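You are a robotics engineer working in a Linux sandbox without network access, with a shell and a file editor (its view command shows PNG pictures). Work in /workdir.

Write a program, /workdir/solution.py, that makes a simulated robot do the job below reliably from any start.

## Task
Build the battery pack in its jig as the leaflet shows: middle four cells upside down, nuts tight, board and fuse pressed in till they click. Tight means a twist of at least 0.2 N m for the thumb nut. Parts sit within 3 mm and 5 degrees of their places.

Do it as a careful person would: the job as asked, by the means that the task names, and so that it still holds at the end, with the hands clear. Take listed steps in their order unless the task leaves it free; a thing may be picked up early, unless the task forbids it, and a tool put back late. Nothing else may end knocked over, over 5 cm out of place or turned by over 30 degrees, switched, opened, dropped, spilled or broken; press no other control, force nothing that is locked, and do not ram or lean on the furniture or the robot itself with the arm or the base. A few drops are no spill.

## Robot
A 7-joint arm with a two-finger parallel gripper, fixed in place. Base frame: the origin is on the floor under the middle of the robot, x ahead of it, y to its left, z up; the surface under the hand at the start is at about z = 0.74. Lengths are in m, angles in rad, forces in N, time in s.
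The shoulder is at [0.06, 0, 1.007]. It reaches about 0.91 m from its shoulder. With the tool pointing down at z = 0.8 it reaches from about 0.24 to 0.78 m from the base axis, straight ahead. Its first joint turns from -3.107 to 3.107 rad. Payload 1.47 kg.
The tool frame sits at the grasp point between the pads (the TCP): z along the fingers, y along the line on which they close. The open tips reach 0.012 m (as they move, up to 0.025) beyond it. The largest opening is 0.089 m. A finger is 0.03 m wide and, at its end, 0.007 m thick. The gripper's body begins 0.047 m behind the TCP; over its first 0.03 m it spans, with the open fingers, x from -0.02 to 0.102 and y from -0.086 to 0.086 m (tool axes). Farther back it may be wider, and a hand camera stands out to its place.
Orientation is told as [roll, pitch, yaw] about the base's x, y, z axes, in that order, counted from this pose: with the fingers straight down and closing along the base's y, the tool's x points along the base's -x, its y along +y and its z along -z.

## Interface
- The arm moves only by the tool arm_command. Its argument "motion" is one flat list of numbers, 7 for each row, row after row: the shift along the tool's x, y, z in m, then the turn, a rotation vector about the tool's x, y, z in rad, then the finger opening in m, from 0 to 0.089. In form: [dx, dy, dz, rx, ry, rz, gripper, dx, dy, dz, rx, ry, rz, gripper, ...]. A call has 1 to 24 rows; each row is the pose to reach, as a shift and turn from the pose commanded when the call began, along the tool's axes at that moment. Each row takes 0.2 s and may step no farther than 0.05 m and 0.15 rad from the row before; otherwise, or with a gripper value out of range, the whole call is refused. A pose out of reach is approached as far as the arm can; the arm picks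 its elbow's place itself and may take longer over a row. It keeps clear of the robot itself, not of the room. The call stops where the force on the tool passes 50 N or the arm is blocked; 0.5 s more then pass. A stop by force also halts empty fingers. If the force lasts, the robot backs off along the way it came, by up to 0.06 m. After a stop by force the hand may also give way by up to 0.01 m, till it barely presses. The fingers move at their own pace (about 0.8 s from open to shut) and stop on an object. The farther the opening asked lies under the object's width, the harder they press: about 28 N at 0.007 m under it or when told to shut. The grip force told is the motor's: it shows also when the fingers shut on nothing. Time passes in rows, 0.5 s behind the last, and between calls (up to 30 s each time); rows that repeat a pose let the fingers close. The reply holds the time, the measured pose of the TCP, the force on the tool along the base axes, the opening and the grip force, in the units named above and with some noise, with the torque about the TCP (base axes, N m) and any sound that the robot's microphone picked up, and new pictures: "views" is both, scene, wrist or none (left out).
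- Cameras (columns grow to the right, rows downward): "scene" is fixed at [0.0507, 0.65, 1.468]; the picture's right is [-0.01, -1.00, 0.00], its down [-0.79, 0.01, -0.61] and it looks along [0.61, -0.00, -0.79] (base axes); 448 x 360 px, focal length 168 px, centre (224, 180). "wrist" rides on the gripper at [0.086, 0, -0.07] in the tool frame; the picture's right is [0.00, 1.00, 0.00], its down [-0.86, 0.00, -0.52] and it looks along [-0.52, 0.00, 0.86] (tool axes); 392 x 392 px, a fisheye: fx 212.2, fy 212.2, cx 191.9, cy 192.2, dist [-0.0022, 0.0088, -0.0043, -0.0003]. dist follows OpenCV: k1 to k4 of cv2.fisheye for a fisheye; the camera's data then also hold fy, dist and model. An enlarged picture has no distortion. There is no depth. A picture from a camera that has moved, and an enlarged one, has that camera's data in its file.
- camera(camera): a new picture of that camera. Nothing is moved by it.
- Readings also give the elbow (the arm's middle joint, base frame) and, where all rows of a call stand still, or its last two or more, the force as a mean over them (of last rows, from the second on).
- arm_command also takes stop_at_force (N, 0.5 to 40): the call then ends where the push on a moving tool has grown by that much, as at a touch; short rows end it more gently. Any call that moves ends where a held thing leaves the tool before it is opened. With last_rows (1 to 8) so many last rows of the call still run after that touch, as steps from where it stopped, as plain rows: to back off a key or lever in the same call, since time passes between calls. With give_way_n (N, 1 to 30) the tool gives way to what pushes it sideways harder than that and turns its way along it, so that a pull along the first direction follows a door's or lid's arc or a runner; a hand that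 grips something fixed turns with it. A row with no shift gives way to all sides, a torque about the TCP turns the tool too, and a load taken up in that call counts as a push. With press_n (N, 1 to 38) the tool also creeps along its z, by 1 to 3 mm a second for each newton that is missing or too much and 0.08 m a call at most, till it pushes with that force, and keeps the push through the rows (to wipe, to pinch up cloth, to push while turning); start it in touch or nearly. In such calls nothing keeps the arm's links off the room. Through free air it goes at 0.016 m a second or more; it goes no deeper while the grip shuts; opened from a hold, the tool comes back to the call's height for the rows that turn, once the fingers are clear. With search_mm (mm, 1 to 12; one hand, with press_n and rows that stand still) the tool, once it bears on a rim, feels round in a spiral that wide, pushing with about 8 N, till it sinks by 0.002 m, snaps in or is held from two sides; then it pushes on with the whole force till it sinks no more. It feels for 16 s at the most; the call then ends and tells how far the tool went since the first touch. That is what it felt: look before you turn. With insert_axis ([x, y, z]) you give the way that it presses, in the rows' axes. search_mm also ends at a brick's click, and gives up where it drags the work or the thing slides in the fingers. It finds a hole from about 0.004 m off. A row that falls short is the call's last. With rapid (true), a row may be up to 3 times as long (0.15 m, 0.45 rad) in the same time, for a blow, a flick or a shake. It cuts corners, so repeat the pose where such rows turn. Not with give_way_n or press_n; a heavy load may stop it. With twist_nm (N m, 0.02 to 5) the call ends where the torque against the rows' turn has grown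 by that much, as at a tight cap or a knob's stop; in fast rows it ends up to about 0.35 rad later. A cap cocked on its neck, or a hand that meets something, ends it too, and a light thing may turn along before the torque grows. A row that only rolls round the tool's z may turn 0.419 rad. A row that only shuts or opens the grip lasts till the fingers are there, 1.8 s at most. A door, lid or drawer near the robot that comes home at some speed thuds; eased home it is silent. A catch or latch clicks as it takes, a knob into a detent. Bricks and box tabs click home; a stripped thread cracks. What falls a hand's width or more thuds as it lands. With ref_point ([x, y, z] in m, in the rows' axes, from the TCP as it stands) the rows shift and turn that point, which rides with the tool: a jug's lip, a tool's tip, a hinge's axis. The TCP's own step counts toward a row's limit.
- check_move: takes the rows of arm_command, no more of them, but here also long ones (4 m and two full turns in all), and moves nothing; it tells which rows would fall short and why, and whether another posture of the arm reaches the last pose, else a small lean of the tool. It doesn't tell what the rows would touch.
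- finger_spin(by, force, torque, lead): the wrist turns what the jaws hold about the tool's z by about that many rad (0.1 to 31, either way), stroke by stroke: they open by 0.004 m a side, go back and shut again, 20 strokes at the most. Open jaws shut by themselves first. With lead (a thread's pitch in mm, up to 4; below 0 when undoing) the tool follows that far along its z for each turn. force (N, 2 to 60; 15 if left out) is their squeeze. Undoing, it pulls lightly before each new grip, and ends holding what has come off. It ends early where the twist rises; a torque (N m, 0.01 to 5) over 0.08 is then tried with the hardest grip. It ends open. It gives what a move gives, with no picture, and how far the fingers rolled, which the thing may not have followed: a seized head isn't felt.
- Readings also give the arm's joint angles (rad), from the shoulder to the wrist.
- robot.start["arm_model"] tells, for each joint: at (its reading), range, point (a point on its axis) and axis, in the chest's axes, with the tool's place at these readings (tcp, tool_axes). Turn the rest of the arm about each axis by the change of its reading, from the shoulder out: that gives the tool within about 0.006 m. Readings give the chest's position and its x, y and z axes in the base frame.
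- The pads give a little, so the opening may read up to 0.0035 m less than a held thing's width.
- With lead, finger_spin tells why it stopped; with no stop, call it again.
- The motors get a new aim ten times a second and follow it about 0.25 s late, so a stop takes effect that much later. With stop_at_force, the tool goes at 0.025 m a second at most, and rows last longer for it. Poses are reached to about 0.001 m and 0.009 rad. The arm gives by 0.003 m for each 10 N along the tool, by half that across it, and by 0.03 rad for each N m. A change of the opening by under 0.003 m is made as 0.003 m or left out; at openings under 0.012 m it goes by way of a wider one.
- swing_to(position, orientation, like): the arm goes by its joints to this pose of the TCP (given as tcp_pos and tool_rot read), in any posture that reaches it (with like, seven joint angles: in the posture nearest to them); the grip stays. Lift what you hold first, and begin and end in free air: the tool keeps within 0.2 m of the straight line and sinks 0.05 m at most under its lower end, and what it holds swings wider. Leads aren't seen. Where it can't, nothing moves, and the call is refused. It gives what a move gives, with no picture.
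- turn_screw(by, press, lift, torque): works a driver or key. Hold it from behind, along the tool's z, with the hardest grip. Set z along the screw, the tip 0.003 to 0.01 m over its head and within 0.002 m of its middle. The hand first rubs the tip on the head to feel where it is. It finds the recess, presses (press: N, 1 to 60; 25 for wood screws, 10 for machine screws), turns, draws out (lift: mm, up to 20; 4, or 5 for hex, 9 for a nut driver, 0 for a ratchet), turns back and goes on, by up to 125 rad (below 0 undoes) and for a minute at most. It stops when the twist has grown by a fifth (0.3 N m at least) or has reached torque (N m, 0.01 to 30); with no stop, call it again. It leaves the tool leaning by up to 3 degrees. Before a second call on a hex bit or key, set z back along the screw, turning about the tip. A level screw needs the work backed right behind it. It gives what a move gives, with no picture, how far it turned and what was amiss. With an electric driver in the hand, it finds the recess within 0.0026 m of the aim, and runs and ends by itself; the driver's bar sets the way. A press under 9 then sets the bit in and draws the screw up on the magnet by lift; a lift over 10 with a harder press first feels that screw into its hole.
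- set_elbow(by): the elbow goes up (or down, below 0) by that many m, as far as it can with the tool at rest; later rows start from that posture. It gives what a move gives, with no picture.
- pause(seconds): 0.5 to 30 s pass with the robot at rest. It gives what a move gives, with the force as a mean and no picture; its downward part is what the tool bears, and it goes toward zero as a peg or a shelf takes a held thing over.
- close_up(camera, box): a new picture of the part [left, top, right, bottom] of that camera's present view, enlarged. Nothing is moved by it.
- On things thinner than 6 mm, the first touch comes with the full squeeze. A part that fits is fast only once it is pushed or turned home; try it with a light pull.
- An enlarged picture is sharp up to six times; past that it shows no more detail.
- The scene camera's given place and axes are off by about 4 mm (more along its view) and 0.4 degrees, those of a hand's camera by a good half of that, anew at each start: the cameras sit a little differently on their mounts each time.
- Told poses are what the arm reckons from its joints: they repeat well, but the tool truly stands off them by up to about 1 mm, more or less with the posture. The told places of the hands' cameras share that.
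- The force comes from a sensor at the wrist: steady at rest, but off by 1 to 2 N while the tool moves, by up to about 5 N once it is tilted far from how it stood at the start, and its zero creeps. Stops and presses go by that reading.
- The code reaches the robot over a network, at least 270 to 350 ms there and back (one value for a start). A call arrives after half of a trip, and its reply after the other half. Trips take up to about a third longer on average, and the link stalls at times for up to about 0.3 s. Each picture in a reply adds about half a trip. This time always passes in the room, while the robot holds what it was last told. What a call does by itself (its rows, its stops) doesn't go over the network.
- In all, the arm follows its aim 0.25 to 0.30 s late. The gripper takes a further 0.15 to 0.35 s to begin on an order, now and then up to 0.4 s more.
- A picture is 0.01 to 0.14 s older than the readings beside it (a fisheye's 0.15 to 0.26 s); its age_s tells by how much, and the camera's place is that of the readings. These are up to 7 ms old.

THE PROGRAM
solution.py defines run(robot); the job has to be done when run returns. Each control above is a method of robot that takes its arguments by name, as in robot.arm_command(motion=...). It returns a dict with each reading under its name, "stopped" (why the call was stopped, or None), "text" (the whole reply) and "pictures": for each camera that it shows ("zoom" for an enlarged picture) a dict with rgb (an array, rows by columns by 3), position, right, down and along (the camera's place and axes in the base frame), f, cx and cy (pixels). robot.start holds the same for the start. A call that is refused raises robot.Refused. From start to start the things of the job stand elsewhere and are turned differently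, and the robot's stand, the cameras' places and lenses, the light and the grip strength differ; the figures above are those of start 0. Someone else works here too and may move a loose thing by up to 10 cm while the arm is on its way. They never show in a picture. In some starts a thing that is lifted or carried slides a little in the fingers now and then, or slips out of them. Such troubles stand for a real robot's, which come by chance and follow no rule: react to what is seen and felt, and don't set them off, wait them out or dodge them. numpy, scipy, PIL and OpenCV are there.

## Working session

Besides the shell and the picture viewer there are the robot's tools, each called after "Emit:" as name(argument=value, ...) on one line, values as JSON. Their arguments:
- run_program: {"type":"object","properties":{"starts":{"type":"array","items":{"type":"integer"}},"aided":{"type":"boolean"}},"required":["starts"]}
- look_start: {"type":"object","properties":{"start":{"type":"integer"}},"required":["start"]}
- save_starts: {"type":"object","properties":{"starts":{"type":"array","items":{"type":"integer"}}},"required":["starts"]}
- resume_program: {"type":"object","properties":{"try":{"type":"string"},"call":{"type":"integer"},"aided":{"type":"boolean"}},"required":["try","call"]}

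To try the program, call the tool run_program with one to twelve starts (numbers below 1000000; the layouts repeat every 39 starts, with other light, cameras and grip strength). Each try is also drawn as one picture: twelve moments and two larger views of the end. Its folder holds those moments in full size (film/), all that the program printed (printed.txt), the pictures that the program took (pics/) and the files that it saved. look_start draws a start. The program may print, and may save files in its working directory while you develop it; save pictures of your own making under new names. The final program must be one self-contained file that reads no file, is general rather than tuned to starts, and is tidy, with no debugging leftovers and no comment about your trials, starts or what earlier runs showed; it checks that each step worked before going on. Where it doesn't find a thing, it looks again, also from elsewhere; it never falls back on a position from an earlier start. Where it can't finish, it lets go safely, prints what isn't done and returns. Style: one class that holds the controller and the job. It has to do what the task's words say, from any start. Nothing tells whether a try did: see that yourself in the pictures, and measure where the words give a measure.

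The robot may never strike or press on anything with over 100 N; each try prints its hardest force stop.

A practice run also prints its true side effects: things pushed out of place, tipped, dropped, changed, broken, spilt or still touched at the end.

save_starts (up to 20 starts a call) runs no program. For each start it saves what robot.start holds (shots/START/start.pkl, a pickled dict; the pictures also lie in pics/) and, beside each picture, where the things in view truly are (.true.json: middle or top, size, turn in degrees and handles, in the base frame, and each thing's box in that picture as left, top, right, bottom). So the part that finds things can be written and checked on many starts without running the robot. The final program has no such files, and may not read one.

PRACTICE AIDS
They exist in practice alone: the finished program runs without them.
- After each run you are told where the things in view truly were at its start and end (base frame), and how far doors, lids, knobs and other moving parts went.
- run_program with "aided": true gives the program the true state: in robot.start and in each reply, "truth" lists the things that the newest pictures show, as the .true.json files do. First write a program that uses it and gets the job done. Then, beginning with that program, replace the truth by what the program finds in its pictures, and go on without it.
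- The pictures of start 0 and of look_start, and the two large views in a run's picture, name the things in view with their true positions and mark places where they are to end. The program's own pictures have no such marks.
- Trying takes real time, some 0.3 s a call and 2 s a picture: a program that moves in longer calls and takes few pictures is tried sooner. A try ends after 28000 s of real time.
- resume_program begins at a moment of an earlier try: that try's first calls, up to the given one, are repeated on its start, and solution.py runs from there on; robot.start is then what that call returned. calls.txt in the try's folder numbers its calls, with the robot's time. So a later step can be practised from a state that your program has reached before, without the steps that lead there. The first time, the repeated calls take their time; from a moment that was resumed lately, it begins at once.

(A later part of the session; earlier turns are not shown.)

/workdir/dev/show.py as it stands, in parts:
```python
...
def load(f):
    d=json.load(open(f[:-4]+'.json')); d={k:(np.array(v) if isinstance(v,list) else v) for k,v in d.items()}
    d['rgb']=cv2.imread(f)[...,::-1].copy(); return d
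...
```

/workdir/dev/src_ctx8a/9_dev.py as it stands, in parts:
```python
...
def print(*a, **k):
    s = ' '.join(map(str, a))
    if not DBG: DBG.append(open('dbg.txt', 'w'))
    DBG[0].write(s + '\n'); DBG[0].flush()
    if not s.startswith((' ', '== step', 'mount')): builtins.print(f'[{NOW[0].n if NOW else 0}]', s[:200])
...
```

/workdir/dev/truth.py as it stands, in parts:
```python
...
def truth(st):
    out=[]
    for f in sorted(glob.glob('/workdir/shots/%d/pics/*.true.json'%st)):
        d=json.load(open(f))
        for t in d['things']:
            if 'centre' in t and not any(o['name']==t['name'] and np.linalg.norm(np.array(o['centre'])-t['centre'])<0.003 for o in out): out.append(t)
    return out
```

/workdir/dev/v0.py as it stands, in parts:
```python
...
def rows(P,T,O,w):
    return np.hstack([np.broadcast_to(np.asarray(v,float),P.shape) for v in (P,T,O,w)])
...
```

Emit:
run_program(starts=[1,6,8,13,14,16,17,18,19,4,5,11], aided=true)

```text
start 1: the program ran to its end; ended at 1453 s after 633 calls; force stops 0; side effects: none; picture: runs/027_start1/film.png
truly, at the start (base frame, m): round cell middle [0.14, 0.494, 0.779], turned -114.0 degrees; round cell middle [0.17, 0.465, 0.779], turned -67.0 degrees; round cell middle [0.201, 0.436, 0.779], turned -20.0 degrees; round cell middle [0.231, 0.407, 0.779], turned -113.0 degrees; round cell middle [0.189, 0.66, 0.775], turned 169.0 degrees; round cell middle [0.199, 0.495, 0.779], turned -19.0 degrees; round cell middle [0.23, 0.466, 0.779], turned -112.0 degrees; round cell middle [0.26, 0.437, 0.779], turned -65.0 degrees; round cell middle [0.29, 0.604, 0.775], turned 8.0 degrees; round cell middle [0.228, 0.525, 0.779], turned -111.0 degrees; round cell middle [0.259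, 0.496, 0.779], turned -64.0 degrees; round cell middle [0.289, 0.467, 0.779], turned -17.0 degrees; upper cell holder middle [0.525, 0.014, 0.747], turned -48.0 degrees; long copper strip middle [0.403, 0.248, 0.75], turned 110.0 degrees; short copper strip middle [0.489, 0.408, 0.75], turned -78.0 degrees; clamp lid middle [0.588, 0.163, 0.76], turned -44.0 degrees
truly, at the end (base frame, m): upper cell holder middle [0.431, 0.347, 0.819], turned -45.0 degrees; long copper strip middle [0.413, 0.365, 0.834], turned -45.0 degrees; short copper strip middle [0.465, 0.311, 0.834], turned -45.0 degrees; clamp lid middle [0.431, 0.346, 0.829], turned -45.0 degrees; thumb nut middle [0.498, 0.279, 0.839], turned -40.0 degrees; thumb nut middle [0.363, 0.415, 0.839], turned 19.0 degrees; fused circuit board middle [0.439, 0.337, 0.841], turned -45.0 degrees; flat fuse middle [0.45, 0.326, 0.849], turned -46.0 degrees; lower cell holder middle [0.431, 0.347, 0.794], turned -45.0 degrees; lid rest middle [0.61, 0.143, 0.749], turned -44.0 degrees; leaflet middle [0.711, 0.438, 0.873], turned -53.0 degrees; twelve-well cell stand middle [0.215, 0.48, 0.751], turned -44.0 degrees
[167] cell 6: the lying cell slipped out of the fingers
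[375] long strip: the long copper strip doesn't sit in the fingers as it should
[547] circuit board: the circuit board slipped out of the fingers
[631] == end call 631 t 1452.3 cpu 58

start 6: the program ran to its end; ended at 1466 s after 661 calls; force stops 0; side effects: none; picture: runs/027_start6/film.png
truly, at the start (base frame, m): round cell middle [0.119, 0.524, 0.779], turned -106.0 degrees; round cell middle [0.153, 0.499, 0.779], turned -59.0 degrees; round cell middle [0.187, 0.475, 0.779], turned -12.0 degrees; round cell middle [0.299, 0.297, 0.775], turned -50.0 degrees; round cell middle [0.144, 0.558, 0.779], turned -58.0 degrees; round cell middle [0.178, 0.533, 0.779], turned -11.0 degrees; round cell middle [0.212, 0.509, 0.779], turned -104.0 degrees; round cell middle [0.246, 0.484, 0.779], turned -57.0 degrees; round cell middle [0.169, 0.592, 0.779], turned -10.0 degrees; round cell middle [0.203, 0.567, 0.779], turned -103.0 degrees; round cell middle [0.237, 0.543, 0.779], turned -56.0 degrees; round cell middle [0.336, 0.476, 0.775], turned -104.0 degrees; upper cell holder middle [0.602, -0.046, 0.747], turned -49.0 degrees; long copper strip middle [0.507, 0.379, 0.75], turned 130.0 degrees; short copper strip middle [0.381, 0.169, 0.75], turned -12.0 degrees; clamp lid middle [0.588, 0.116, 0.76], turned -57.0 degrees
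truly, at the end (base frame, m): upper cell holder middle [0.432, 0.346, 0.819], turned -45.0 degrees; long copper strip middle [0.414, 0.363, 0.834], turned -45.0 degrees; short copper strip middle [0.467, 0.31, 0.834], turned -45.0 degrees; clamp lid middle [0.431, 0.346, 0.829], turned -45.0 degrees; thumb nut middle [0.499, 0.278, 0.839], turned -129.0 degrees; thumb nut middle [0.363, 0.414, 0.839], turned 27.0 degrees; fused circuit board middle [0.44, 0.337, 0.841], turned -45.0 degrees; flat fuse middle [0.451, 0.325, 0.85], turned 135.0 degrees; lower cell holder middle [0.431, 0.346, 0.794], turned -45.0 degrees; lid rest middle [0.604, 0.091, 0.749], turned -57.0 degrees; leaflet middle [0.581, 0.604, 0.873], turned -30.0 degrees; twelve-well cell stand middle [0.195, 0.521, 0.751], turned -36.0 degrees
[30] cell 1: the lying cell doesn't look like one from near by
[660] == end call 660 t 1464.5 cpu 48

start 8: the program ran to its end; ended at 1417 s after 619 calls; force stops 0; side effects: none; picture: runs/027_start8/film.png
truly, at the start (base frame, m): round cell middle [0.147, 0.641, 0.779], turned -137.0 degrees; round cell middle [0.163, 0.602, 0.779], turned -90.0 degrees; round cell middle [0.18, 0.563, 0.779], turned -43.0 degrees; round cell middle [0.196, 0.524, 0.779], turned -136.0 degrees; round cell middle [0.186, 0.657, 0.779], turned -89.0 degrees; round cell middle [0.202, 0.618, 0.779], turned -42.0 degrees; round cell middle [0.218, 0.579, 0.779], turned -135.0 degrees; round cell middle [0.235, 0.54, 0.779], turned -88.0 degrees; round cell middle [0.225, 0.673, 0.779], turned -41.0 degrees; round cell middle [0.241, 0.634, 0.779], turned -134.0 degrees; round cell middle [0.257, 0.595, 0.779], turned -87.0 degrees;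 round cell middle [0.273, 0.557, 0.779], turned -40.0 degrees; upper cell holder middle [0.428, 0.116, 0.747], turned -45.0 degrees; long copper strip middle [0.055, 0.664, 0.75], turned -124.0 degrees; short copper strip middle [0.423, 0.463, 0.75], turned -122.0 degrees; clamp lid middle [0.573, 0.12, 0.76], turned -49.0 degrees
truly, at the end (base frame, m): upper cell holder middle [0.395, 0.382, 0.819], turned -45.0 degrees; long copper strip middle [0.377, 0.4, 0.834], turned 135.0 degrees; short copper strip middle [0.43, 0.346, 0.834], turned 135.0 degrees; clamp lid middle [0.396, 0.382, 0.829], turned -45.0 degrees; thumb nut middle [0.327, 0.45, 0.839], turned 54.0 degrees; thumb nut middle [0.463, 0.314, 0.839], turned 30.0 degrees; fused circuit board middle [0.404, 0.373, 0.841], turned -45.0 degrees; flat fuse middle [0.416, 0.362, 0.85], turned -46.0 degrees; lower cell holder middle [0.395, 0.382, 0.794], turned -45.0 degrees; leaflet middle [0.609, 0.559, 0.873], turned -56.0 degrees; lid rest middle [0.593, 0.097, 0.749], turned -49.0 degrees; twelve-well cell stand middle [0.21, 0.599, 0.751], turned -67.0 degrees
[618] == end call 618 t 1415.8 cpu 39

start 13: the program ran to its end; ended at 1399 s after 628 calls; force stops 0; side effects: none; picture: runs/027_start13/film.png
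truly, at the start (base frame, m): round cell middle [0.154, 0.683, 0.779], turned -123.0 degrees; round cell middle [0.179, 0.649, 0.779], turned -76.0 degrees; round cell middle [0.205, 0.615, 0.779], turned -29.0 degrees; round cell middle [0.23, 0.582, 0.779], turned -122.0 degrees; round cell middle [0.188, 0.708, 0.779], turned -75.0 degrees; round cell middle [0.213, 0.674, 0.779], turned -28.0 degrees; round cell middle [0.238, 0.641, 0.779], turned -121.0 degrees; round cell middle [0.263, 0.607, 0.779], turned -74.0 degrees; round cell middle [0.222, 0.733, 0.779], turned -27.0 degrees; round cell middle [0.247, 0.699, 0.779], turned -120.0 degrees; round cell middle [0.272, 0.666, 0.779], turned -73.0 degrees; round cell middle [0.297, 0.632, 0.779], turned -26.0 degrees; upper cell holder middle [0.744, -0.006, 0.747], turned -132.0 degrees; long copper strip middle [0.333, 0.366, 0.75], turned 72.0 degrees; short copper strip middle [0.493, 0.467, 0.75], turned 90.0 degrees; clamp lid middle [0.642, 0.244, 0.76], turned -40.0 degrees
truly, at the end (base frame, m): upper cell holder middle [0.432, 0.416, 0.819], turned -45.0 degrees; long copper strip middle [0.414, 0.435, 0.834], turned -45.0 degrees; short copper strip middle [0.466, 0.381, 0.834], turned 135.0 degrees; clamp lid middle [0.432, 0.416, 0.829], turned -45.0 degrees; thumb nut middle [0.364, 0.484, 0.839], turned 29.0 degrees; thumb nut middle [0.499, 0.349, 0.839], turned 137.0 degrees; fused circuit board middle [0.44, 0.408, 0.841], turned -45.0 degrees; flat fuse middle [0.451, 0.396, 0.849], turned -45.0 degrees; lower cell holder middle [0.432, 0.417, 0.794], turned -45.0 degrees; leaflet middle [0.548, 0.657, 0.873], turned -41.0 degrees; lid rest middle [0.665, 0.225, 0.749], turned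 -40.0 degrees; twelve-well cell stand middle [0.226, 0.657, 0.751], turned -53.0 degrees
[261] cell 9: the cell slipped out of the fingers
[381] short strip: there is no room to take the short copper strip
[511] circuit board: the circuit board slipped out of the fingers
[626] == end call 626 t 1397.9 cpu 48

start 14: the program ran to its end; ended at 1435 s after 626 calls; force stops 0; side effects: none; picture: runs/027_start14/film.png
truly, at the start (base frame, m): round cell middle [0.065, 0.616, 0.779], turned -113.0 degrees; round cell middle [0.095, 0.588, 0.779], turned -66.0 degrees; round cell middle [0.126, 0.559, 0.779], turned -19.0 degrees; round cell middle [0.157, 0.53, 0.779], turned -112.0 degrees; round cell middle [0.093, 0.647, 0.779], turned -65.0 degrees; round cell middle [0.124, 0.618, 0.779], turned -18.0 degrees; round cell middle [0.155, 0.59, 0.779], turned -111.0 degrees; round cell middle [0.185, 0.561, 0.779], turned -64.0 degrees; round cell middle [0.233, 0.676, 0.775], turned -139.0 degrees; round cell middle [0.153, 0.649, 0.779], turned -110.0 degrees; round cell middle [0.183, 0.62, 0.779], turned -63.0 degrees; round cell middle [0.293, 0.566, 0.775], turned 49.0 degrees; upper cell holder middle [0.455, 0.05, 0.747], turned -45.0 degrees; long copper strip middle [0.261, 0.379, 0.75], turned -139.0 degrees; short copper strip middle [0.364, 0.29, 0.75], turned -62.0 degrees; clamp lid middle [0.564, 0.151, 0.76], turned -37.0 degrees
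truly, at the end (base frame, m): upper cell holder middle [0.36, 0.417, 0.819], turned -45.0 degrees; long copper strip middle [0.342, 0.436, 0.834], turned 135.0 degrees; short copper strip middle [0.395, 0.381, 0.834], turned -45.0 degrees; clamp lid middle [0.359, 0.417, 0.829], turned -45.0 degrees; thumb nut middle [0.428, 0.349, 0.839], turned -128.0 degrees; thumb nut middle [0.292, 0.485, 0.839], turned 121.0 degrees; fused circuit board middle [0.368, 0.409, 0.841], turned -45.0 degrees; flat fuse middle [0.38, 0.398, 0.849], turned -45.0 degrees; lower cell holder middle [0.36, 0.417, 0.794], turned -45.0 degrees; leaflet middle [0.587, 0.569, 0.873], turned -37.0 degrees; lid rest middle [0.588, 0.133, 0.749], turned -37.0 degrees; twelve-well cell stand middle [0.139, 0.604, 0.751], turned -43.0 degrees
[578] fuse: the fuse slipped out of the fingers
[624] == end call 624 t 1434.0 cpu 57

start 16: the program ran to its end; ended at 1447 s after 628 calls; force stops 0; side effects: none; picture: runs/027_start16/film.png
truly, at the start (base frame, m): round cell middle [0.135, 0.652, 0.779], turned -125.0 degrees; round cell middle [0.159, 0.617, 0.779], turned -78.0 degrees; round cell middle [0.183, 0.583, 0.779], turned -31.0 degrees; round cell middle [0.208, 0.549, 0.779], turned -124.0 degrees; round cell middle [0.169, 0.676, 0.779], turned -77.0 degrees; round cell middle [0.193, 0.642, 0.779], turned -30.0 degrees; round cell middle [0.218, 0.607, 0.779], turned -123.0 degrees; round cell middle [0.242, 0.573, 0.779], turned -76.0 degrees; round cell middle [0.296, 0.785, 0.775], turned -61.0 degrees; round cell middle [0.228, 0.666, 0.779], turned -122.0 degrees; round cell middle [0.252, 0.631, 0.779], turned -75.0 degrees; round cell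 middle [0.276, 0.597, 0.779], turned -28.0 degrees; upper cell holder middle [0.51, 0.092, 0.747], turned -50.0 degrees; long copper strip middle [0.323, 0.406, 0.75], turned 140.0 degrees; short copper strip middle [0.349, 0.253, 0.75], turned 81.0 degrees; clamp lid middle [0.552, 0.184, 0.76], turned -45.0 degrees
truly, at the end (base frame, m): long copper strip middle [0.413, 0.436, 0.834], turned -45.0 degrees; short copper strip middle [0.466, 0.382, 0.834], turned -45.0 degrees; clamp lid middle [0.431, 0.418, 0.829], turned -45.0 degrees; thumb nut middle [0.363, 0.486, 0.839], turned 58.0 degrees; thumb nut middle [0.499, 0.35, 0.839], turned -46.0 degrees; fused circuit board middle [0.44, 0.409, 0.841], turned -45.0 degrees; flat fuse middle [0.451, 0.398, 0.849], turned -46.0 degrees; lower cell holder middle [0.431, 0.418, 0.794], turned -45.0 degrees; leaflet middle [0.582, 0.657, 0.873], turned -39.0 degrees; lid rest middle [0.574, 0.162, 0.749], turned -45.0 degrees; twelve-well cell stand middle [0.206, 0.624, 0.751], turned -55.0 degrees
[32] cell 1: the cell slipped out of the fingers
[625] == end call 625 t 1446.5 cpu 46

start 17: the program ran to its end; ended at 1327 s after 552 calls; force stops 0; side effects: none; picture: runs/027_start17/film.png
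truly, at the start (base frame, m): round cell middle [0.117, 0.589, 0.779], turned -137.0 degrees; round cell middle [0.133, 0.55, 0.779], turned -90.0 degrees; round cell middle [0.149, 0.511, 0.779], turned -43.0 degrees; round cell middle [0.165, 0.472, 0.779], turned -136.0 degrees; round cell middle [0.156, 0.605, 0.779], turned -89.0 degrees; round cell middle [0.172, 0.566, 0.779], turned -42.0 degrees; round cell middle [0.188, 0.527, 0.779], turned -135.0 degrees; round cell middle [0.204, 0.488, 0.779], turned -88.0 degrees; round cell middle [0.194, 0.621, 0.779], turned -41.0 degrees; round cell middle [0.21, 0.582, 0.779], turned -134.0 degrees; round cell middle [0.227, 0.543, 0.779], turned -87.0 degrees; round cell middle [0.243, 0.504, 0.779], turned -40.0 degrees; upper cell holder middle [0.454, 0.118, 0.747], turned -50.0 degrees; long copper strip middle [0.264, 0.38, 0.75], turned -26.0 degrees; short copper strip middle [0.369, 0.274, 0.75], turned -20.0 degrees; clamp lid middle [0.55, 0.178, 0.76], turned -46.0 degrees
truly, at the end (base frame, m): upper cell holder middle [0.396, 0.381, 0.819], turned -45.0 degrees; long copper strip middle [0.378, 0.399, 0.834], turned 135.0 degrees; short copper strip middle [0.43, 0.345, 0.834], turned -45.0 degrees; clamp lid middle [0.396, 0.381, 0.829], turned -45.0 degrees; thumb nut middle [0.464, 0.313, 0.839], turned -118.0 degrees; thumb nut middle [0.328, 0.449, 0.839], turned -130.0 degrees; fused circuit board middle [0.404, 0.372, 0.841], turned -45.0 degrees; flat fuse middle [0.416, 0.36, 0.849], turned -45.0 degrees; lower cell holder middle [0.396, 0.381, 0.794], turned -45.0 degrees; leaflet middle [0.612, 0.533, 0.873], turned -32.0 degrees; lid rest middle [0.571, 0.157, 0.749], turned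 -46.0 degrees; twelve-well cell stand middle [0.18, 0.546, 0.751], turned -67.0 degrees
[552] == end call 552 t 1325.9 cpu 43

start 18: the program ran to its end; ended at 1487 s after 628 calls; force stops 0; side effects: none; picture: runs/027_start18/film.png
truly, at the start (base frame, m): round cell middle [0.073, 0.565, 0.779], turned -115.0 degrees; round cell middle [0.103, 0.535, 0.779], turned -68.0 degrees; round cell middle [0.133, 0.506, 0.779], turned -21.0 degrees; round cell middle [0.163, 0.476, 0.779], turned -114.0 degrees; round cell middle [0.103, 0.595, 0.779], turned -67.0 degrees; round cell middle [0.132, 0.565, 0.779], turned -20.0 degrees; round cell middle [0.162, 0.536, 0.779], turned -113.0 degrees; round cell middle [0.192, 0.506, 0.779], turned -66.0 degrees; round cell middle [0.259, 0.804, 0.775], turned -71.0 degrees; round cell middle [0.162, 0.595, 0.779], turned -112.0 degrees; round cell middle [0.192, 0.566, 0.779], turned -65.0 degrees; round cell middle [0.222, 0.536, 0.779], turned -18.0 degrees; upper cell holder middle [0.358, 0.159, 0.747], turned 141.0 degrees; long copper strip middle [0.21, 0.356, 0.75], turned 25.0 degrees; short copper strip middle [0.572, 0.319, 0.75], turned -57.0 degrees; clamp lid middle [0.408, 0.243, 0.76], turned -43.0 degrees
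truly, at the end (base frame, m): upper cell holder middle [0.36, 0.418, 0.819], turned -45.0 degrees; long copper strip middle [0.342, 0.436, 0.834], turned 135.0 degrees; short copper strip middle [0.395, 0.382, 0.834], turned 135.0 degrees; clamp lid middle [0.361, 0.418, 0.829], turned -45.0 degrees; thumb nut middle [0.292, 0.486, 0.839], turned 18.0 degrees; thumb nut middle [0.428, 0.35, 0.839], turned -131.0 degrees; fused circuit board middle [0.369, 0.409, 0.841], turned -45.0 degrees; flat fuse middle [0.381, 0.398, 0.85], turned -46.0 degrees; lower cell holder middle [0.36, 0.418, 0.794], turned -45.0 degrees; lid rest middle [0.43, 0.223, 0.749], turned -43.0 degrees; leaflet middle [0.495, 0.61, 0.873], turned -44.0 degrees; twelve-well cell stand middle [0.147, 0.55, 0.751], turned -45.0 degrees
[625] == end call 625 t 1485.8 cpu 55

start 19: the program ran to its end; ended at 1478 s after 615 calls; force stops 0; side effects: none; picture: runs/027_start19/film.png
truly, at the start (base frame, m): round cell middle [0.592, 0.309, 0.779], turned -168.0 degrees; round cell middle [0.586, 0.267, 0.779], turned -121.0 degrees; round cell middle [0.58, 0.225, 0.779], turned -74.0 degrees; round cell middle [0.574, 0.184, 0.779], turned -167.0 degrees; round cell middle [0.634, 0.303, 0.779], turned -120.0 degrees; round cell middle [0.628, 0.261, 0.779], turned -73.0 degrees; round cell middle [0.622, 0.219, 0.779], turned -166.0 degrees; round cell middle [0.616, 0.178, 0.779], turned -119.0 degrees; round cell middle [0.835, 0.239, 0.775], turned 161.0 degrees; round cell middle [0.669, 0.255, 0.779], turned -165.0 degrees; round cell middle [0.663, 0.213, 0.779], turned -118.0 degrees; round cell middle [0.657, 0.172, 0.779], turned -71.0 degrees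; upper cell holder middle [0.494, -0.454, 0.747], turned 86.0 degrees; long copper strip middle [0.735, 0.065, 0.75], turned 103.0 degrees; short copper strip middle [0.532, -0.134, 0.75], turned 130.0 degrees; clamp lid middle [0.6, -0.35, 0.76], turned -90.0 degrees
truly, at the end (base frame, m): upper cell holder middle [0.65, -0.061, 0.819], turned -90.0 degrees; long copper strip middle [0.65, -0.036, 0.834], turned 90.0 degrees; short copper strip middle [0.65, -0.112, 0.834], turned -90.0 degrees; clamp lid middle [0.65, -0.061, 0.829], turned -90.0 degrees; thumb nut middle [0.65, -0.156, 0.839], turned 13.0 degrees; thumb nut middle [0.65, 0.036, 0.839], turned -156.0 degrees; fused circuit board middle [0.65, -0.073, 0.841], turned -90.0 degrees; flat fuse middle [0.65, -0.089, 0.849], turned -90.0 degrees; lower cell holder middle [0.65, -0.06, 0.794], turned -90.0 degrees; leaflet middle [0.898, -0.06, 0.873], turned -90.0 degrees; lid rest middle [0.6, -0.38, 0.749], turned -90.0 degrees; twelve-well cell stand middle [0.625, 0.24, 0.751], turned -98.0 degrees
[614] == end call 614 t 1476.7 cpu 40

start 4: the program ran to its end; ended at 1317 s after 563 calls; force stops 0; side effects: none; picture: runs/027_start4/film.png
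truly, at the start (base frame, m): round cell middle [0.327, 0.622, 0.779], turned -121.0 degrees; round cell middle [0.353, 0.589, 0.779], turned -74.0 degrees; round cell middle [0.38, 0.557, 0.779], turned -27.0 degrees; round cell middle [0.406, 0.524, 0.779], turned -120.0 degrees; round cell middle [0.36, 0.648, 0.779], turned -73.0 degrees; round cell middle [0.386, 0.616, 0.779], turned -26.0 degrees; round cell middle [0.412, 0.583, 0.779], turned -119.0 degrees; round cell middle [0.439, 0.55, 0.779], turned -72.0 degrees; round cell middle [0.392, 0.675, 0.779], turned -25.0 degrees; round cell middle [0.419, 0.642, 0.779], turned -118.0 degrees; round cell middle [0.445, 0.609, 0.779], turned -71.0 degrees; round cell middle [0.471, 0.577, 0.779], turned -24.0 degrees; upper cell holder middle [0.588, 0.082, 0.747], turned -43.0 degrees; long copper strip middle [0.454, 0.324, 0.75], turned -111.0 degrees; short copper strip middle [0.651, 0.247, 0.75], turned 81.0 degrees; clamp lid middle [0.762, 0.125, 0.76], turned -36.0 degrees
truly, at the end (base frame, m): upper cell holder middle [0.538, 0.381, 0.819], turned -45.0 degrees; long copper strip middle [0.52, 0.4, 0.834], turned -45.0 degrees; short copper strip middle [0.573, 0.346, 0.834], turned -45.0 degrees; clamp lid middle [0.538, 0.382, 0.829], turned -45.0 degrees; thumb nut middle [0.47, 0.449, 0.839], turned 30.0 degrees; thumb nut middle [0.606, 0.313, 0.839], turned -120.0 degrees; fused circuit board middle [0.547, 0.373, 0.841], turned -45.0 degrees; flat fuse middle [0.558, 0.361, 0.85], turned -45.0 degrees; lower cell holder middle [0.538, 0.381, 0.794], turned -45.0 degrees; leaflet middle [0.732, 0.457, 0.873], turned -56.0 degrees; twelve-well cell stand middle [0.399, 0.599, 0.751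], turned -51.0 degrees; lid rest middle [0.786, 0.107, 0.749], turned -36.0 degrees
[561] == end call 561 t 1315.7 cpu 40

start 5: the program ran to its end; ended at 1516 s after 613 calls; force stops 0; side effects: none; picture: runs/027_start5/film.png
truly, at the start (base frame, m): round cell middle [0.078, 0.565, 0.779], turned -94.0 degrees; round cell middle [0.116, 0.548, 0.779], turned -47.0 degrees; round cell middle [0.154, 0.531, 0.779], turned 0.0 degrees; round cell middle [0.193, 0.513, 0.779], turned -93.0 degrees; round cell middle [0.095, 0.604, 0.779], turned -46.0 degrees; round cell middle [0.133, 0.586, 0.779], turned 1.0 degrees; round cell middle [0.171, 0.569, 0.779], turned -92.0 degrees; round cell middle [0.21, 0.552, 0.779], turned -45.0 degrees; round cell middle [0.112, 0.642, 0.779], turned 2.0 degrees; round cell middle [0.15, 0.625, 0.779], turned -91.0 degrees; round cell middle [0.189, 0.607, 0.779], turned -44.0 degrees; round cell middle [0.227, 0.59, 0.779], turned 3.0 degrees; upper cell holder middle [0.481, 0.03, 0.747], turned -46.0 degrees; long copper strip middle [0.255, 0.303, 0.75], turned 75.0 degrees; short copper strip middle [0.362, 0.267, 0.75], turned 152.0 degrees; clamp lid middle [0.586, 0.104, 0.76], turned -41.0 degrees
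truly, at the end (base frame, m): upper cell holder middle [0.396, 0.381, 0.819], turned -45.0 degrees; long copper strip middle [0.378, 0.399, 0.834], turned -45.0 degrees; short copper strip middle [0.431, 0.345, 0.834], turned -45.0 degrees; clamp lid middle [0.396, 0.382, 0.829], turned -45.0 degrees; thumb nut middle [0.328, 0.449, 0.839], turned 45.0 degrees; thumb nut middle [0.464, 0.313, 0.839], turned 20.0 degrees; fused circuit board middle [0.405, 0.373, 0.841], turned -45.0 degrees; flat fuse middle [0.416, 0.362, 0.849], turned -45.0 degrees; lower cell holder middle [0.396, 0.381, 0.794], turned -45.0 degrees; leaflet middle [0.622, 0.57, 0.873], turned -47.0 degrees; twelve-well cell stand middle [0.152, 0.578, 0.751], turned -24.0 degrees; lid rest middle [0.609, 0.084, 0.749], turned -41.0 degrees
[610] == end call 610 t 1515.5 cpu 48

start 11: the program ran to its end; ended at 1353 s after 607 calls; force stops 0; side effects: none; picture: runs/027_start11/film.png
truly, at the start (base frame, m): round cell middle [0.517, 0.094, 0.779], turned -167.0 degrees; round cell middle [0.512, 0.053, 0.779], turned -120.0 degrees; round cell middle [0.507, 0.011, 0.779], turned -73.0 degrees; round cell middle [0.503, -0.031, 0.779], turned -166.0 degrees; round cell middle [0.559, 0.09, 0.779], turned -119.0 degrees; round cell middle [0.554, 0.048, 0.779], turned -72.0 degrees; round cell middle [0.549, 0.006, 0.779], turned -165.0 degrees; round cell middle [0.544, -0.036, 0.779], turned -118.0 degrees; round cell middle [0.765, 0.055, 0.775], turned -180.0 degrees; round cell middle [0.596, 0.043, 0.779], turned -164.0 degrees; round cell middle [0.591, 0.001, 0.779], turned -117.0 degrees; round cell middle [0.586, -0.04, 0.779], turned -70.0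 degrees; upper cell holder middle [0.444, -0.549, 0.747], turned -77.0 degrees; long copper strip middle [0.419, -0.318, 0.75], turned 122.0 degrees; short copper strip middle [0.528, -0.324, 0.75], turned 180.0 degrees; clamp lid middle [0.549, -0.503, 0.76], turned -94.0 degrees
truly, at the end (base frame, m): upper cell holder middle [0.6, -0.209, 0.819], turned -90.0 degrees; long copper strip middle [0.6, -0.183, 0.834], turned 90.0 degrees; short copper strip middle [0.601, -0.26, 0.834], turned -91.0 degrees; clamp lid middle [0.6, -0.21, 0.829], turned -90.0 degrees; thumb nut middle [0.6, -0.305, 0.839], turned -89.0 degrees; thumb nut middle [0.6, -0.113, 0.839], turned 40.0 degrees; fused circuit board middle [0.6, -0.222, 0.841], turned -91.0 degrees; flat fuse middle [0.599, -0.238, 0.849], turned -91.0 degrees; lower cell holder middle [0.6, -0.209, 0.794], turned -90.0 degrees; leaflet middle [0.884, -0.25, 0.873], turned -104.0 degrees; lid rest middle [0.547, -0.533, 0.749], turned -94.0 degrees; twelve-well cell stand middle [0.552, 0.027, 0.751], turned -97.0 degrees
[350] long strip: the long copper strip isn't where it was
[437] second nut: the thumb nut doesn't look like one from near by
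[607] == end call 607 t 1351.9 cpu 43
```

```bash
cd /workdir; for s in 1 6 8 13 14 16 17 18 19 4 5 11; do echo "== $s"; grep -E "plug [0-9]+ \[|fingertips|snap|click|crack|thud|finger_spin" runs/027_start$s/dbg.txt | sed -e "s/arm_command//" -e "s/the commanded pose.*'heard'//" | cut -c1-190 | grep -v "plug 1[25] .*False" ; done; ls runs/027_start1 | head -30
```

```text
== 1
  [482] finger_spin [0.3628, 0.4141, 0.8647] F [-0.3, -0.2, 0.6] gap 0.0384 {'fingers rolled': 16.581, 'strokes': 6}
  [484] finger_spin [0.3629, 0.4146, 0.8632] F [-0.4, -0.3, 0.1] gap 0.0384 {'fingers rolled': 15.533, 'strokes': 6}
  [487] finger_spin [0.3634, 0.4148, 0.8623] F [-0.1, -0.3, 0.6] gap 0.0388 {'stopped': 'the twist at the wrist rose to the torque asked for', 'fingers rolled': 3.578, 'strokes': 5}
  [506] finger_spin [0.4987, 0.2782, 0.8639] F [-0.2, -0.3, 0.5] gap 0.0384 {'fingers rolled': 16.406, 'strokes': 6}
  [508] finger_spin [0.4987, 0.2779, 0.8625] F [-0.6, -0.3, 0.6] gap 0.0384 {'fingers rolled': 15.708, 'strokes': 6}
  [510] finger_spin [0.4985, 0.2781, 0.8623] F [-0.2, -0.8, 0.5] gap 0.0388 {'stopped': 'the twist at the wrist rose to the torque asked for', 'fingers rolled': 3.578, 'strokes': 4}
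  [516] finger_spin [0.3631, 0.4149, 0.8603] F [-0.1, -0.6, 0.2] gap 0.0388 {'stopped': 'the twist at the wrist rose to the torque asked for', 'fingers rolled': 3.107, 'strokes': 5}
  [576]  [0.4293, 0.3477, 0.8691] F [-1.0, -3.0, 19.6] gap 0.026 {'heard': 'snap'}
  [622]  [0.4669, 0.3086, 0.869] F [2.8, -1.1, 11.8] gap 0.0192 {'heard': 'snap'}
   plug 18 [-0.02 -0.15 -0.55] [-2.4 -1.6 11.1] True
== 6
  [492] finger_spin [0.3637, 0.4149, 0.864] F [0.5, -0.5, -0.1] gap 0.0385 {'fingers rolled': 16.581, 'strokes': 6}
  [498] finger_spin [0.3638, 0.4144, 0.8619] F [0.6, -0.3, -0.3] gap 0.0385 {'fingers rolled': 15.533, 'strokes': 6}
  [502] finger_spin [0.3629, 0.4143, 0.8617] F [0.6, -0.3, -0.2] gap 0.0387 {'stopped': 'the twist at the wrist rose to the torque asked for', 'fingers rolled': 4.049, 'strokes': 5}
  [522] finger_spin [0.4998, 0.2789, 0.8638] F [0.6, -0.4, -0.1] gap 0.0387 {'fingers rolled': 16.406, 'strokes': 6}
  [526] finger_spin [0.4991, 0.2787, 0.8618] F [0.7, -0.4, -0.3] gap 0.0387 {'fingers rolled': 15.708, 'strokes': 6}
  [530] finger_spin [0.4995, 0.2792, 0.8614] F [0.7, -0.4, -0.2] gap 0.0395 {'stopped': 'the twist at the wrist rose to the torque asked for', 'fingers rolled': 4.049, 'strokes': 4}
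  [536] finger_spin [0.3638, 0.4146, 0.8619] F [0.6, -0.5, -0.2] gap 0.0395 {'stopped': 'the twist at the wrist rose to the torque asked for', 'fingers rolled': 0.367, 'strokes': 2}
  [571]  [0.4305, 0.3464, 0.8665] F [-2.5, 0.5, 31.6] gap 0.026 {'heard': 'snap'}
  [652]  [0.4678, 0.3083, 0.8713] F [1.3, 0.6, 8.8] gap 0.0192 {'heard': 'snap'}
   plug 15 [ 0.44 -0.25 -0.13] [-0.1 -1.2  9.3] True
== 8
  [465] finger_spin [0.3273, 0.4496, 0.8656] F [0.6, 0.2, -0.3] gap 0.0382 {'fingers rolled': 16.406, 'strokes': 6}
  [467] finger_spin [0.3279, 0.4499, 0.8632] F [0.7, 0.1, 0.1] gap 0.0382 {'fingers rolled': 15.708, 'strokes': 6}
  [473] finger_spin [0.3274, 0.4505, 0.8636] F [0.7, 0.2, 0.0] gap 0.0378 {'stopped': 'the twist at the wrist rose to the torque asked for', 'fingers rolled': 4.974, 'strokes': 4}
  [491] finger_spin [0.4632, 0.3145, 0.8638] F [0.9, -0.1, 0.0] gap 0.0386 {'fingers rolled': 16.581, 'strokes': 6}
  [492] finger_spin [0.463, 0.3142, 0.8617] F [0.8, 0.1, 0.0] gap 0.0386 {'fingers rolled': 15.533, 'strokes': 6}
  [494] finger_spin [0.463, 0.3147, 0.8611] F [0.6, 0.1, -0.1] gap 0.0398 {'stopped': 'the twist at the wrist rose to the torque asked for', 'fingers rolled': 3.578, 'strokes': 4}
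  [500] finger_spin [0.3276, 0.4504, 0.8598] F [0.7, 0.0, 0.1] gap 0.0382 {'stopped': 'the twist at the wrist rose to the torque asked for', 'fingers rolled': 0.017, 'strokes': 2}
  [534]  [0.3968, 0.3814, 0.864] F [5.4, -7.9, 31.6] gap 0.0261 {'heard': 'snap'}
   plug 18 [-0.15 -0.53  4.16] [-5.6  0.7 15.9] False
   plug 21 [ 0.92 -0.4   3.38] [-3.5  2.9 19.4] False
   plug 24 [ 0.88 -0.62  3.35] [-2.   3.7 22.9] False
  [609]  [0.4315, 0.3459, 0.8689] F [2.0, -2.1, 16.3] gap 0.0191 {'heard': 'snap'}
   plug 27 [ 0.92 -0.84 -1.37] [-2.2  0.5 17. ] True
== 13
  [440] finger_spin [0.3633, 0.4847, 0.8638] F [0.0, -0.7, -0.1] gap 0.0384 {'fingers rolled': 16.93, 'strokes': 6}
  [442] finger_spin [0.363, 0.4846, 0.8616] F [-0.4, -0.6, -0.2] gap 0.0384 {'fingers rolled': 15.708, 'strokes': 6}
  [446] finger_spin [0.3635, 0.4857, 0.8608] F [0.1, -0.4, -0.1] gap 0.0389 {'stopped': 'the twist at the wrist rose to the torque asked for', 'fingers rolled': 7.487, 'strokes': 5}
  [480] finger_spin [0.4994, 0.3491, 0.864] F [-0.4, -0.8, 0.1] gap 0.0384 {'fingers rolled': 16.93, 'strokes': 6}
  [484] finger_spin [0.4998, 0.3495, 0.8622] F [-0.3, -0.5, 0.1] gap 0.0384 {'fingers rolled': 15.359, 'strokes': 6}
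  [486] finger_spin [0.4986, 0.3495, 0.8612] F [-0.4, -0.7, 0.1] gap 0.0384 {'stopped': 'the twist at the wrist rose to the torque asked for', 'fingers rolled': 3.962, 'strokes': 5}
  [492] finger_spin [0.3634, 0.4853, 0.8599] F [-0.3, -0.7, 0.2] gap 0.0396 {'stopped': 'the twist at the wrist rose to the torque asked for', 'fingers rolled': 0.297, 'strokes': 2}
  [569]  [0.4317, 0.4167, 0.8664] F [-12.0, 1.1, 31.3] gap 0.026 {'heard': 'snap'}
  [618]  [0.467, 0.3801, 0.8696] F [1.3, 1.2, 10.0] gap 0.0191 {'heard': 'snap'}
   plug 18 [ 0.1  -0.36 -0.15] [ 0.6 -2.5  9.7] True
== 14
  [466] finger_spin [0.2931, 0.4853, 0.8647] F [-0.4, 0.3, 0.2] gap 0.0385 {'fingers rolled': 16.406, 'strokes': 6}
  [468] finger_spin [0.2938, 0.4862, 0.8628] F [-0.5, 0.3, 0.3] gap 0.0385 {'fingers rolled': 15.533, 'strokes': 6}
  [470] finger_spin [0.2929, 0.4855, 0.8635] F [-0.2, 0.3, 0.2] gap 0.0388 {'stopped': 'the twist at the wrist rose to the torque asked for', 'fingers rolled': 3.613, 'strokes': 5}
  [490] finger_spin [0.4287, 0.3494, 0.8647] F [-0.6, 0.1, 0.0] gap 0.0388 {'fingers rolled': 16.406, 'strokes': 6}
  [492] finger_spin [0.4286, 0.3496, 0.8626] F [-0.5, 0.1, 0.2] gap 0.0388 {'fingers rolled': 15.708, 'strokes': 6}
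  [494] finger_spin [0.429, 0.3496, 0.8617] F [-0.5, 0.2, 0.2] gap 0.0388 {'stopped': 'the twist at the wrist rose to the torque asked for', 'fingers rolled': 3.613, 'strokes': 4}
  [500] finger_spin [0.2928, 0.485, 0.861] F [-0.4, 0.0, 0.4] gap 0.0395 {'stopped': 'the twist at the wrist rose to the torque asked for', 'fingers rolled': 0.297, 'strokes': 2}
  [533]  [0.361, 0.417, 0.8641] F [-6.4, -3.8, 30.4] gap 0.0259 {'heard': 'snap'}
   plug 18 [-0.07 -0.88  4.49] [-2.3  0.5 16.3] False
  [616]  [0.3968, 0.3806, 0.87] F [1.3, -2.6, 14.8] gap 0.0192 {'heard': 'snap'}
   plug 21 [ 0.5  -0.36 -0.81] [-3.1  0.6 14.1] True
== 16
  [467] finger_spin [0.3625, 0.4849, 0.8628] F [0.3, -0.1, 0.3] gap 0.0388 {'fingers rolled': 16.93, 'strokes': 6}
  [469] finger_spin [0.3625, 0.4843, 0.8607] F [0.1, -0.4, 0.2] gap 0.0388 {'fingers rolled': 15.708, 'strokes': 6}
  [471] finger_spin [0.363, 0.4847, 0.8605] F [0.3, -0.2, 0.1] gap 0.0388 {'stopped': 'the twist at the wrist rose to the torque asked for', 'fingers rolled': 3.194, 'strokes': 4}
  [489] finger_spin [0.499, 0.3497, 0.8633] F [0.3, 0.0, 0.3] gap 0.0388 {'fingers rolled': 16.93, 'strokes': 6}
  [491] finger_spin [0.5, 0.3499, 0.861] F [0.3, 0.0, 0.7] gap 0.0388 {'fingers rolled': 15.359, 'strokes': 6}
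  [494] finger_spin [0.4988, 0.3503, 0.8608] F [0.3, -0.1, 0.5] gap 0.0384 {'stopped': 'the twist at the wrist rose to the torque asked for', 'fingers rolled': 3.613, 'strokes': 4}
  [500] finger_spin [0.363, 0.4859, 0.8607] F [0.3, 0.1, 0.5] gap 0.0396 {'stopped': 'the twist at the wrist rose to the torque asked for', 'fingers rolled': 11.467, 'strokes': 7}
  [532]  [0.4316, 0.4174, 0.8645] F [-4.7, -9.1, 30.1] gap 0.026 {'heard': 'snap'}
   plug 18 [-0.13 -0.87  2.95] [-1.1  0.1 15.6] False
   plug 21 [ 0.11 -0.76  2.17] [-1.6 -0.7 18.2] False
   fingertips 0.0037
  [608]  [0.45, 0.3976, 0.8825] F [-1.3, -1.0, 18.0] gap 0.0 {'heard': 'snap'}
== 17
  [429] finger_spin [0.3289, 0.4499, 0.864] F [0.3, -0.3, 0.5] gap 0.0389 {'fingers rolled': 16.406, 'strokes': 6}
  [431] finger_spin [0.3281, 0.4491, 0.8624] F [0.0, 0.0, 0.3] gap 0.0383 {'fingers rolled': 15.708, 'strokes': 6}
  [433] finger_spin [0.3285, 0.4494, 0.8614] F [0.0, -0.3, 0.3] gap 0.0389 {'stopped': 'the twist at the wrist rose to the torque asked for', 'fingers rolled': 3.595, 'strokes': 4}
  [452] finger_spin [0.4639, 0.3133, 0.8643] F [0.0, -0.3, 0.5] gap 0.0389 {'fingers rolled': 16.581, 'strokes': 6}
  [454] finger_spin [0.4631, 0.3143, 0.8629] F [0.3, -0.5, 0.2] gap 0.0389 {'fingers rolled': 15.533, 'strokes': 6}
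  [456] finger_spin [0.4634, 0.3139, 0.8632] F [0.2, -0.4, 0.0] gap 0.0389 {'stopped': 'it turns too hard, or the strokes slip, at about 0.31 N m', 'fingers rolled': 5.096, 'strokes': 7}
  [457] finger_spin [0.4632, 0.3141, 0.8631] F [0.1, -0.2, -0.1] gap 0.0389 {'stopped': 'the twist at the wrist rose to the torque asked for', 'fingers rolled': 0.367, 'strokes': 2}
  [463] finger_spin [0.3279, 0.4497, 0.86] F [0.6, 0.0, 0.1] gap 0.0397 {'stopped': 'the twist at the wrist rose to the torque asked for', 'fingers rolled': 1.466, 'strokes': 4}
  [494]  [0.3984, 0.3781, 0.8674] F [-8.1, -1.4, 30.8] gap 0.0261 {'heard': 'snap'}
   plug 18 [ 0.16 -0.76  3.38] [ 1.   0.7 16. ] False
   plug 21 [ 0.42 -0.82  2.78] [ 1.6  0.4 19. ] False
  [542]  [0.4323, 0.3434, 0.8683] F [-0.1, 1.5, 16.8] gap 0.0191 {'heard': 'snap'}
   plug 24 [ 0.45 -0.33 -1.01] [ 1.7 -0.4 16.7] True
== 18
  [469] finger_spin [0.2932, 0.4859, 0.8634] F [0.7, -0.4, -0.6] gap 0.0385 {'fingers rolled': 16.406, 'strokes': 6}
  [471] finger_spin [0.2928, 0.4855, 0.8615] F [0.5, -0.4, -0.5] gap 0.0385 {'fingers rolled': 15.533, 'strokes': 6}
  [473] finger_spin [0.2922, 0.4858, 0.8604] F [0.5, -0.9, -0.6] gap 0.038 {'stopped': 'the twist at the wrist rose to the torque asked for', 'fingers rolled': 4.067, 'strokes': 5}
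  [491] finger_spin [0.4282, 0.3501, 0.8638] F [0.8, -0.8, -1.0] gap 0.0387 {'fingers rolled': 16.406, 'strokes': 6}
  [493] finger_spin [0.4288, 0.35, 0.8619] F [0.7, -0.8, -0.7] gap 0.0387 {'fingers rolled': 15.708, 'strokes': 6}
  [495] finger_spin [0.429, 0.3491, 0.8614] F [0.6, -0.8, -0.7] gap 0.0385 {'stopped': 'the twist at the wrist rose to the torque asked for', 'fingers rolled': 3.979, 'strokes': 5}
  [501] finger_spin [0.2928, 0.4859, 0.8598] F [0.6, -1.0, -1.1] gap 0.0385 {'stopped': 'the twist at the wrist rose to the torque asked for', 'fingers rolled': 4.451, 'strokes': 5}
  [560]  [0.3612, 0.4174, 0.8636] F [4.1, -13.3, 23.8] gap 0.026 {'heard': 'snap'}
   plug 18 [-0.18 -0.64  4.58] [-4.2  1.5 15.8] False
   plug 21 [-0.12 -0.64  4.53] [-5.   1.1 19.1] False
   plug 24 [ 2.02 -0.13  2.48] [-1.7  4.1 21.8] False
  [616]  [0.3965, 0.3815, 0.8665] F [1.1, -2.8, 15.2] gap 0.0192 {'heard': 'snap'}
   plug 27 [ 1.56 -0.24 -1.12] [-0.9  0.8 15.9] True
== 19
  [424] finger_spin [0.651, 0.0354, 0.8646] F [0.2, 0.2, 0.4] gap 0.0384 {'fingers rolled': 16.755, 'strokes': 6}
  [426] finger_spin [0.6499, 0.0353, 0.8617] F [0.2, 0.1, 0.2] gap 0.0384 {'fingers rolled': 15.708, 'strokes': 6}
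  [429] finger_spin [0.6509, 0.0353, 0.8617] F [0.2, 0.0, 0.4] gap 0.0384 {'fingers rolled': 8.011, 'strokes': 6}
  [431] finger_spin [0.6501, 0.0351, 0.8629] F [0.1, -0.2, 0.4] gap 0.038 {'stopped': 'the twist at the wrist rose to the torque asked for', 'fingers rolled': 8.604, 'strokes': 9}
  [473] finger_spin [0.6499, -0.1564, 0.8637] F [0.2, 0.1, 0.6] gap 0.0384 {'fingers rolled': 16.755, 'strokes': 6}
  [476] finger_spin [0.6498, -0.1563, 0.8613] F [0.3, 0.1, 0.4] gap 0.0384 {'fingers rolled': 15.708, 'strokes': 6}
  [479] finger_spin [0.6504, -0.1568, 0.8607] F [0.2, 0.1, 0.6] gap 0.0388 {'stopped': 'the twist at the wrist rose to the torque asked for', 'fingers rolled': 3.194, 'strokes': 4}
  [485] finger_spin [0.6505, 0.0352, 0.8601] F [0.3, 0.1, 0.6] gap 0.0384 {'stopped': 'the twist at the wrist rose to the torque asked for', 'fingers rolled': 0.367, 'strokes': 2}
  [535]  [0.6501, -0.0586, 0.8678] F [-4.9, 4.2, 20.1] gap 0.026 {'heard': 'snap'}
   plug 18 [ 0.21 -0.81  3.  ] [ 1.6 -0.3 16.1] False
   plug 21 [ 0.37 -0.74  2.75] [ 0.9  0.8 20. ] False
  [603]  [0.6499, -0.1127, 0.8683] F [1.7, 1.2, 18.3] gap 0.0192 {'heard': 'snap'}
   plug 24 [ 0.45 -0.46 -1.54] [ 1.5 -1.2 17.6] True
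== 4
  [421] finger_spin [0.4697, 0.4489, 0.8638] F [-0.3, -0.7, -0.3] gap 0.0389 {'fingers rolled': 16.755, 'strokes': 6}
  [423] finger_spin [0.4696, 0.4486, 0.8614] F [-0.7, -0.5, -0.3] gap 0.0389 {'fingers rolled': 15.708, 'strokes': 6}
  [425] finger_spin [0.47, 0.4491, 0.8613] F [-0.1, -0.8, -0.2] gap 0.0396 {'stopped': 'the twist at the wrist rose to the torque asked for', 'fingers rolled': 3.613, 'strokes': 4}
  [443] finger_spin [0.6059, 0.3134, 0.8628] F [-0.1, -0.6, 0.3] gap 0.0389 {'fingers rolled': 16.581, 'strokes': 6}
  [445] finger_spin [0.6057, 0.3132, 0.8618] F [0.2, -0.6, 0.5] gap 0.0389 {'fingers rolled': 15.708, 'strokes': 6}
  [447] finger_spin [0.6052, 0.313, 0.8618] F [0.0, -0.5, 0.1] gap 0.0389 {'stopped': 'the twist at the wrist rose to the torque asked for', 'fingers rolled': 3.613, 'strokes': 5}
  [453] finger_spin [0.4703, 0.4496, 0.8603] F [-0.2, -0.6, 0.3] gap 0.0396 {'stopped': 'the twist at the wrist rose to the torque asked for', 'fingers rolled': 1.78, 'strokes': 4}
  [507]  [0.5388, 0.3811, 0.8644] F [-6.3, -2.6, 23.7] gap 0.0259 {'heard': 'snap'}
  [554]  [0.5749, 0.3443, 0.869] F [0.8, 1.3, 9.4] gap 0.0192 {'heard': 'snap'}
   plug 15 [ 0.02 -0.38 -0.41] [ 0.9 -1.5  9. ] True
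== 5
  [463] finger_spin [0.3284, 0.45, 0.8643] F [-0.1, 0.3, -0.4] gap 0.0384 {'fingers rolled': 16.406, 'strokes': 6}
  [467] finger_spin [0.3275, 0.4501, 0.862] F [-0.4, 0.3, -0.3] gap 0.0384 {'fingers rolled': 15.708, 'strokes': 6}
  [470] finger_spin [0.3277, 0.4505, 0.8614] F [-0.9, 0.0, 0.0] gap 0.0381 {'stopped': 'the twist at the wrist rose to the torque asked for', 'fingers rolled': 5.393, 'strokes': 5}
  [490] finger_spin [0.464, 0.3141, 0.8643] F [-0.5, 0.1, -0.5] gap 0.0389 {'fingers rolled': 16.581, 'strokes': 6}
  [493] finger_spin [0.4632, 0.3137, 0.8625] F [-0.1, 0.0, -0.3] gap 0.0389 {'fingers rolled': 15.533, 'strokes': 6}
  [494] finger_spin [0.4631, 0.3143, 0.8624] F [0.3, 0.0, -0.2] gap 0.0389 {'stopped': 'the twist at the wrist rose to the torque asked for', 'fingers rolled': 3.595, 'strokes': 4}
  [500] finger_spin [0.3272, 0.4508, 0.8591] F [0.2, 0.0, -0.7] gap 0.0384 {'stopped': 'the twist at the wrist rose to the torque asked for', 'fingers rolled': 7.47, 'strokes': 8}
  [528]  [0.3959, 0.3813, 0.8647] F [0.4, 3.8, 15.5] gap 0.026 {'heard': 'snap'}
   plug 18 [-0.01 -0.68  2.34] [-0.1  1.1 15.7] False
   plug 21 [-0.15 -0.78  1.94] [-0.1  2.  17.6] False
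   fingertips 0.0042
  [595]  [0.4153, 0.3622, 0.8829] F [0.0, -0.2, 15.3] gap 0.0 {'heard': 'snap'}
== 11
  [427] finger_spin [0.6, -0.1136, 0.8633] F [1.1, -0.2, -0.2] gap 0.0384 {'fingers rolled': 16.406, 'strokes': 6}
  [429] finger_spin [0.5994, -0.1138, 0.8604] F [1.0, -0.1, -0.3] gap 0.0384 {'fingers rolled': 16.232, 'strokes': 6}
  [431] finger_spin [0.5992, -0.1129, 0.8607] F [1.1, -0.1, -0.2] gap 0.0387 {'stopped': 'the twist at the wrist rose to the torque asked for', 'fingers rolled': 3.176, 'strokes': 4}
  [457] finger_spin [0.6006, -0.3059, 0.8643] F [1.1, -0.5, -0.1] gap 0.0384 {'fingers rolled': 16.581, 'strokes': 6}
  [466] finger_spin [0.5996, -0.306, 0.8616] F [1.0, -0.4, 0.1] gap 0.0384 {'fingers rolled': 15.882, 'strokes': 6}
  [468] finger_spin [0.6001, -0.3052, 0.8615] F [1.0, -0.2, -0.2] gap 0.038 {'stopped': 'the twist at the wrist rose to the torque asked for', 'fingers rolled': 3.194, 'strokes': 5}
  [474] finger_spin [0.6, -0.1129, 0.8602] F [0.8, -0.3, 0.0] gap 0.0387 {'stopped': 'the twist at the wrist rose to the torque asked for', 'fingers rolled': 0.017, 'strokes': 2}
  [525]  [0.6004, -0.2112, 0.8641] F [-13.7, 2.3, 30.4] gap 0.026 {'heard': 'snap'}
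   plug 18 [-0.41 -0.68  3.58] [-3.8  1.7 16.4] False
   plug 21 [ 0.29 -0.49  3.09] [-5.3  0.2 19.8] False
  [598]  [0.5992, -0.2614, 0.8685] F [2.3, -5.8, 16.0] gap 0.0192 {'heard': 'snap'}
   plug 24 [ 0.31 -0.08 -0.79] [-4.7 -1.1 16.2] True
calls.txt
d0014_jig_0.jpg
d0028_measure_0.jpg
d0036_hold_0.jpg
d0043_sits_0.jpg
d0047_measure_0.jpg
d0055_hold_0.jpg
d0062_sits_0.jpg
d0066_measure_0.jpg
d0074_hold_0.jpg
d0080_sits_0.jpg
d0084_measure_0.jpg
d0092_hold_0.jpg
d0098_sits_0.jpg
d0102_measure_0.jpg
d0111_hold_0.jpg
d0116_hold_0.jpg
d0125_measure_0.jpg
d0133_hold_0.jpg
d0140_sits_0.jpg
d0145_measure_0.jpg
d0154_hold_0.jpg
d0163_measure_0.jpg
d0173_measure_0.jpg
d0182_hold_0.jpg
d0188_sits_0.jpg
d0192_measure_0.jpg
d0201_hold_0.jpg
d0210_measure_0.jpg
d0218_hold_0.jpg
```

```bash
cd /workdir; cat > dev/nuts.py <<'E'
import pickle,sys,glob,numpy as np
for d in sys.argv[1:]:
    f=open(d+'/truth.pkl','rb'); rows=[]
    while True:
        try: n,t=pickle.load(f)
        except EOFError: break
        t=t['things'] if isinstance(t,dict) else t
        r=[(round(x['centre'][0],2),x.get('turn',x.get('yaw')),x['foot_top_z'][0]) for x in t if x['name']=='thumb nut' and x['centre'][2]>0.83 and x['centre'][2]<0.845]
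        if r and (not rows or rows[-1][1]!=r): rows.append((n,r))
    print(d,rows)
print([x for x in t if x['name']=='thumb nut'][:1])
E
python3 dev/nuts.py runs/027_start{16,5,18,1,17,19}; grep "finger_spin" runs/027_start16/log.txt | tail -1 | cut -c1-900
```

```text
runs/027_start16 [(473, [(0.36, 63.0, 0.831)]), (496, [(0.5, -46.0, 0.831)]), (502, [(0.36, 57.0, 0.831), (0.5, -47.0, 0.831)]), (505, [(0.36, 57.0, 0.831)]), (557, [(0.36, 58.0, 0.831), (0.5, -47.0, 0.831)]), (596, [(0.36, 58.0, 0.831), (0.5, -46.0, 0.831)])]
runs/027_start5 []
runs/027_start18 []
runs/027_start1 [(492, [(0.36, 21.0, 0.831)]), (512, [(0.5, -40.0, 0.831)]), (518, [(0.5, -40.0, 0.831), (0.36, 19.0, 0.831)]), (521, [(0.36, 19.0, 0.831)]), (542, [(0.5, -40.0, 0.831), (0.36, 19.0, 0.831)]), (567, [(0.5, -40.0, 0.831)]), (607, [(0.36, 19.0, 0.831)])]
runs/027_start17 []
runs/027_start19 []
[]
500 finger_spin {'by': 31, 'lead': 1.0, 'torque': 0.35} -> {'stopped': 'the twist at the wrist rose to the torque asked for', 't': 1281.0, 'tcp_pos': [0.363, 0.4859, 0.8607], 'tool_rot': [0.002, 0.002, 2.267], 'contact_force': [0.3, 0.1, 0.5], 'mean force': [0.39, 0.03, 0.59], 'finger_gap': 0.0396, 'gripper_force': 0.0, 'joint angles': [1.456, 0.508, -0.518, 1.744, 0.295, 0.97, 1.696], 'fingers rolled': 11.467, 'strokes': 7}
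```

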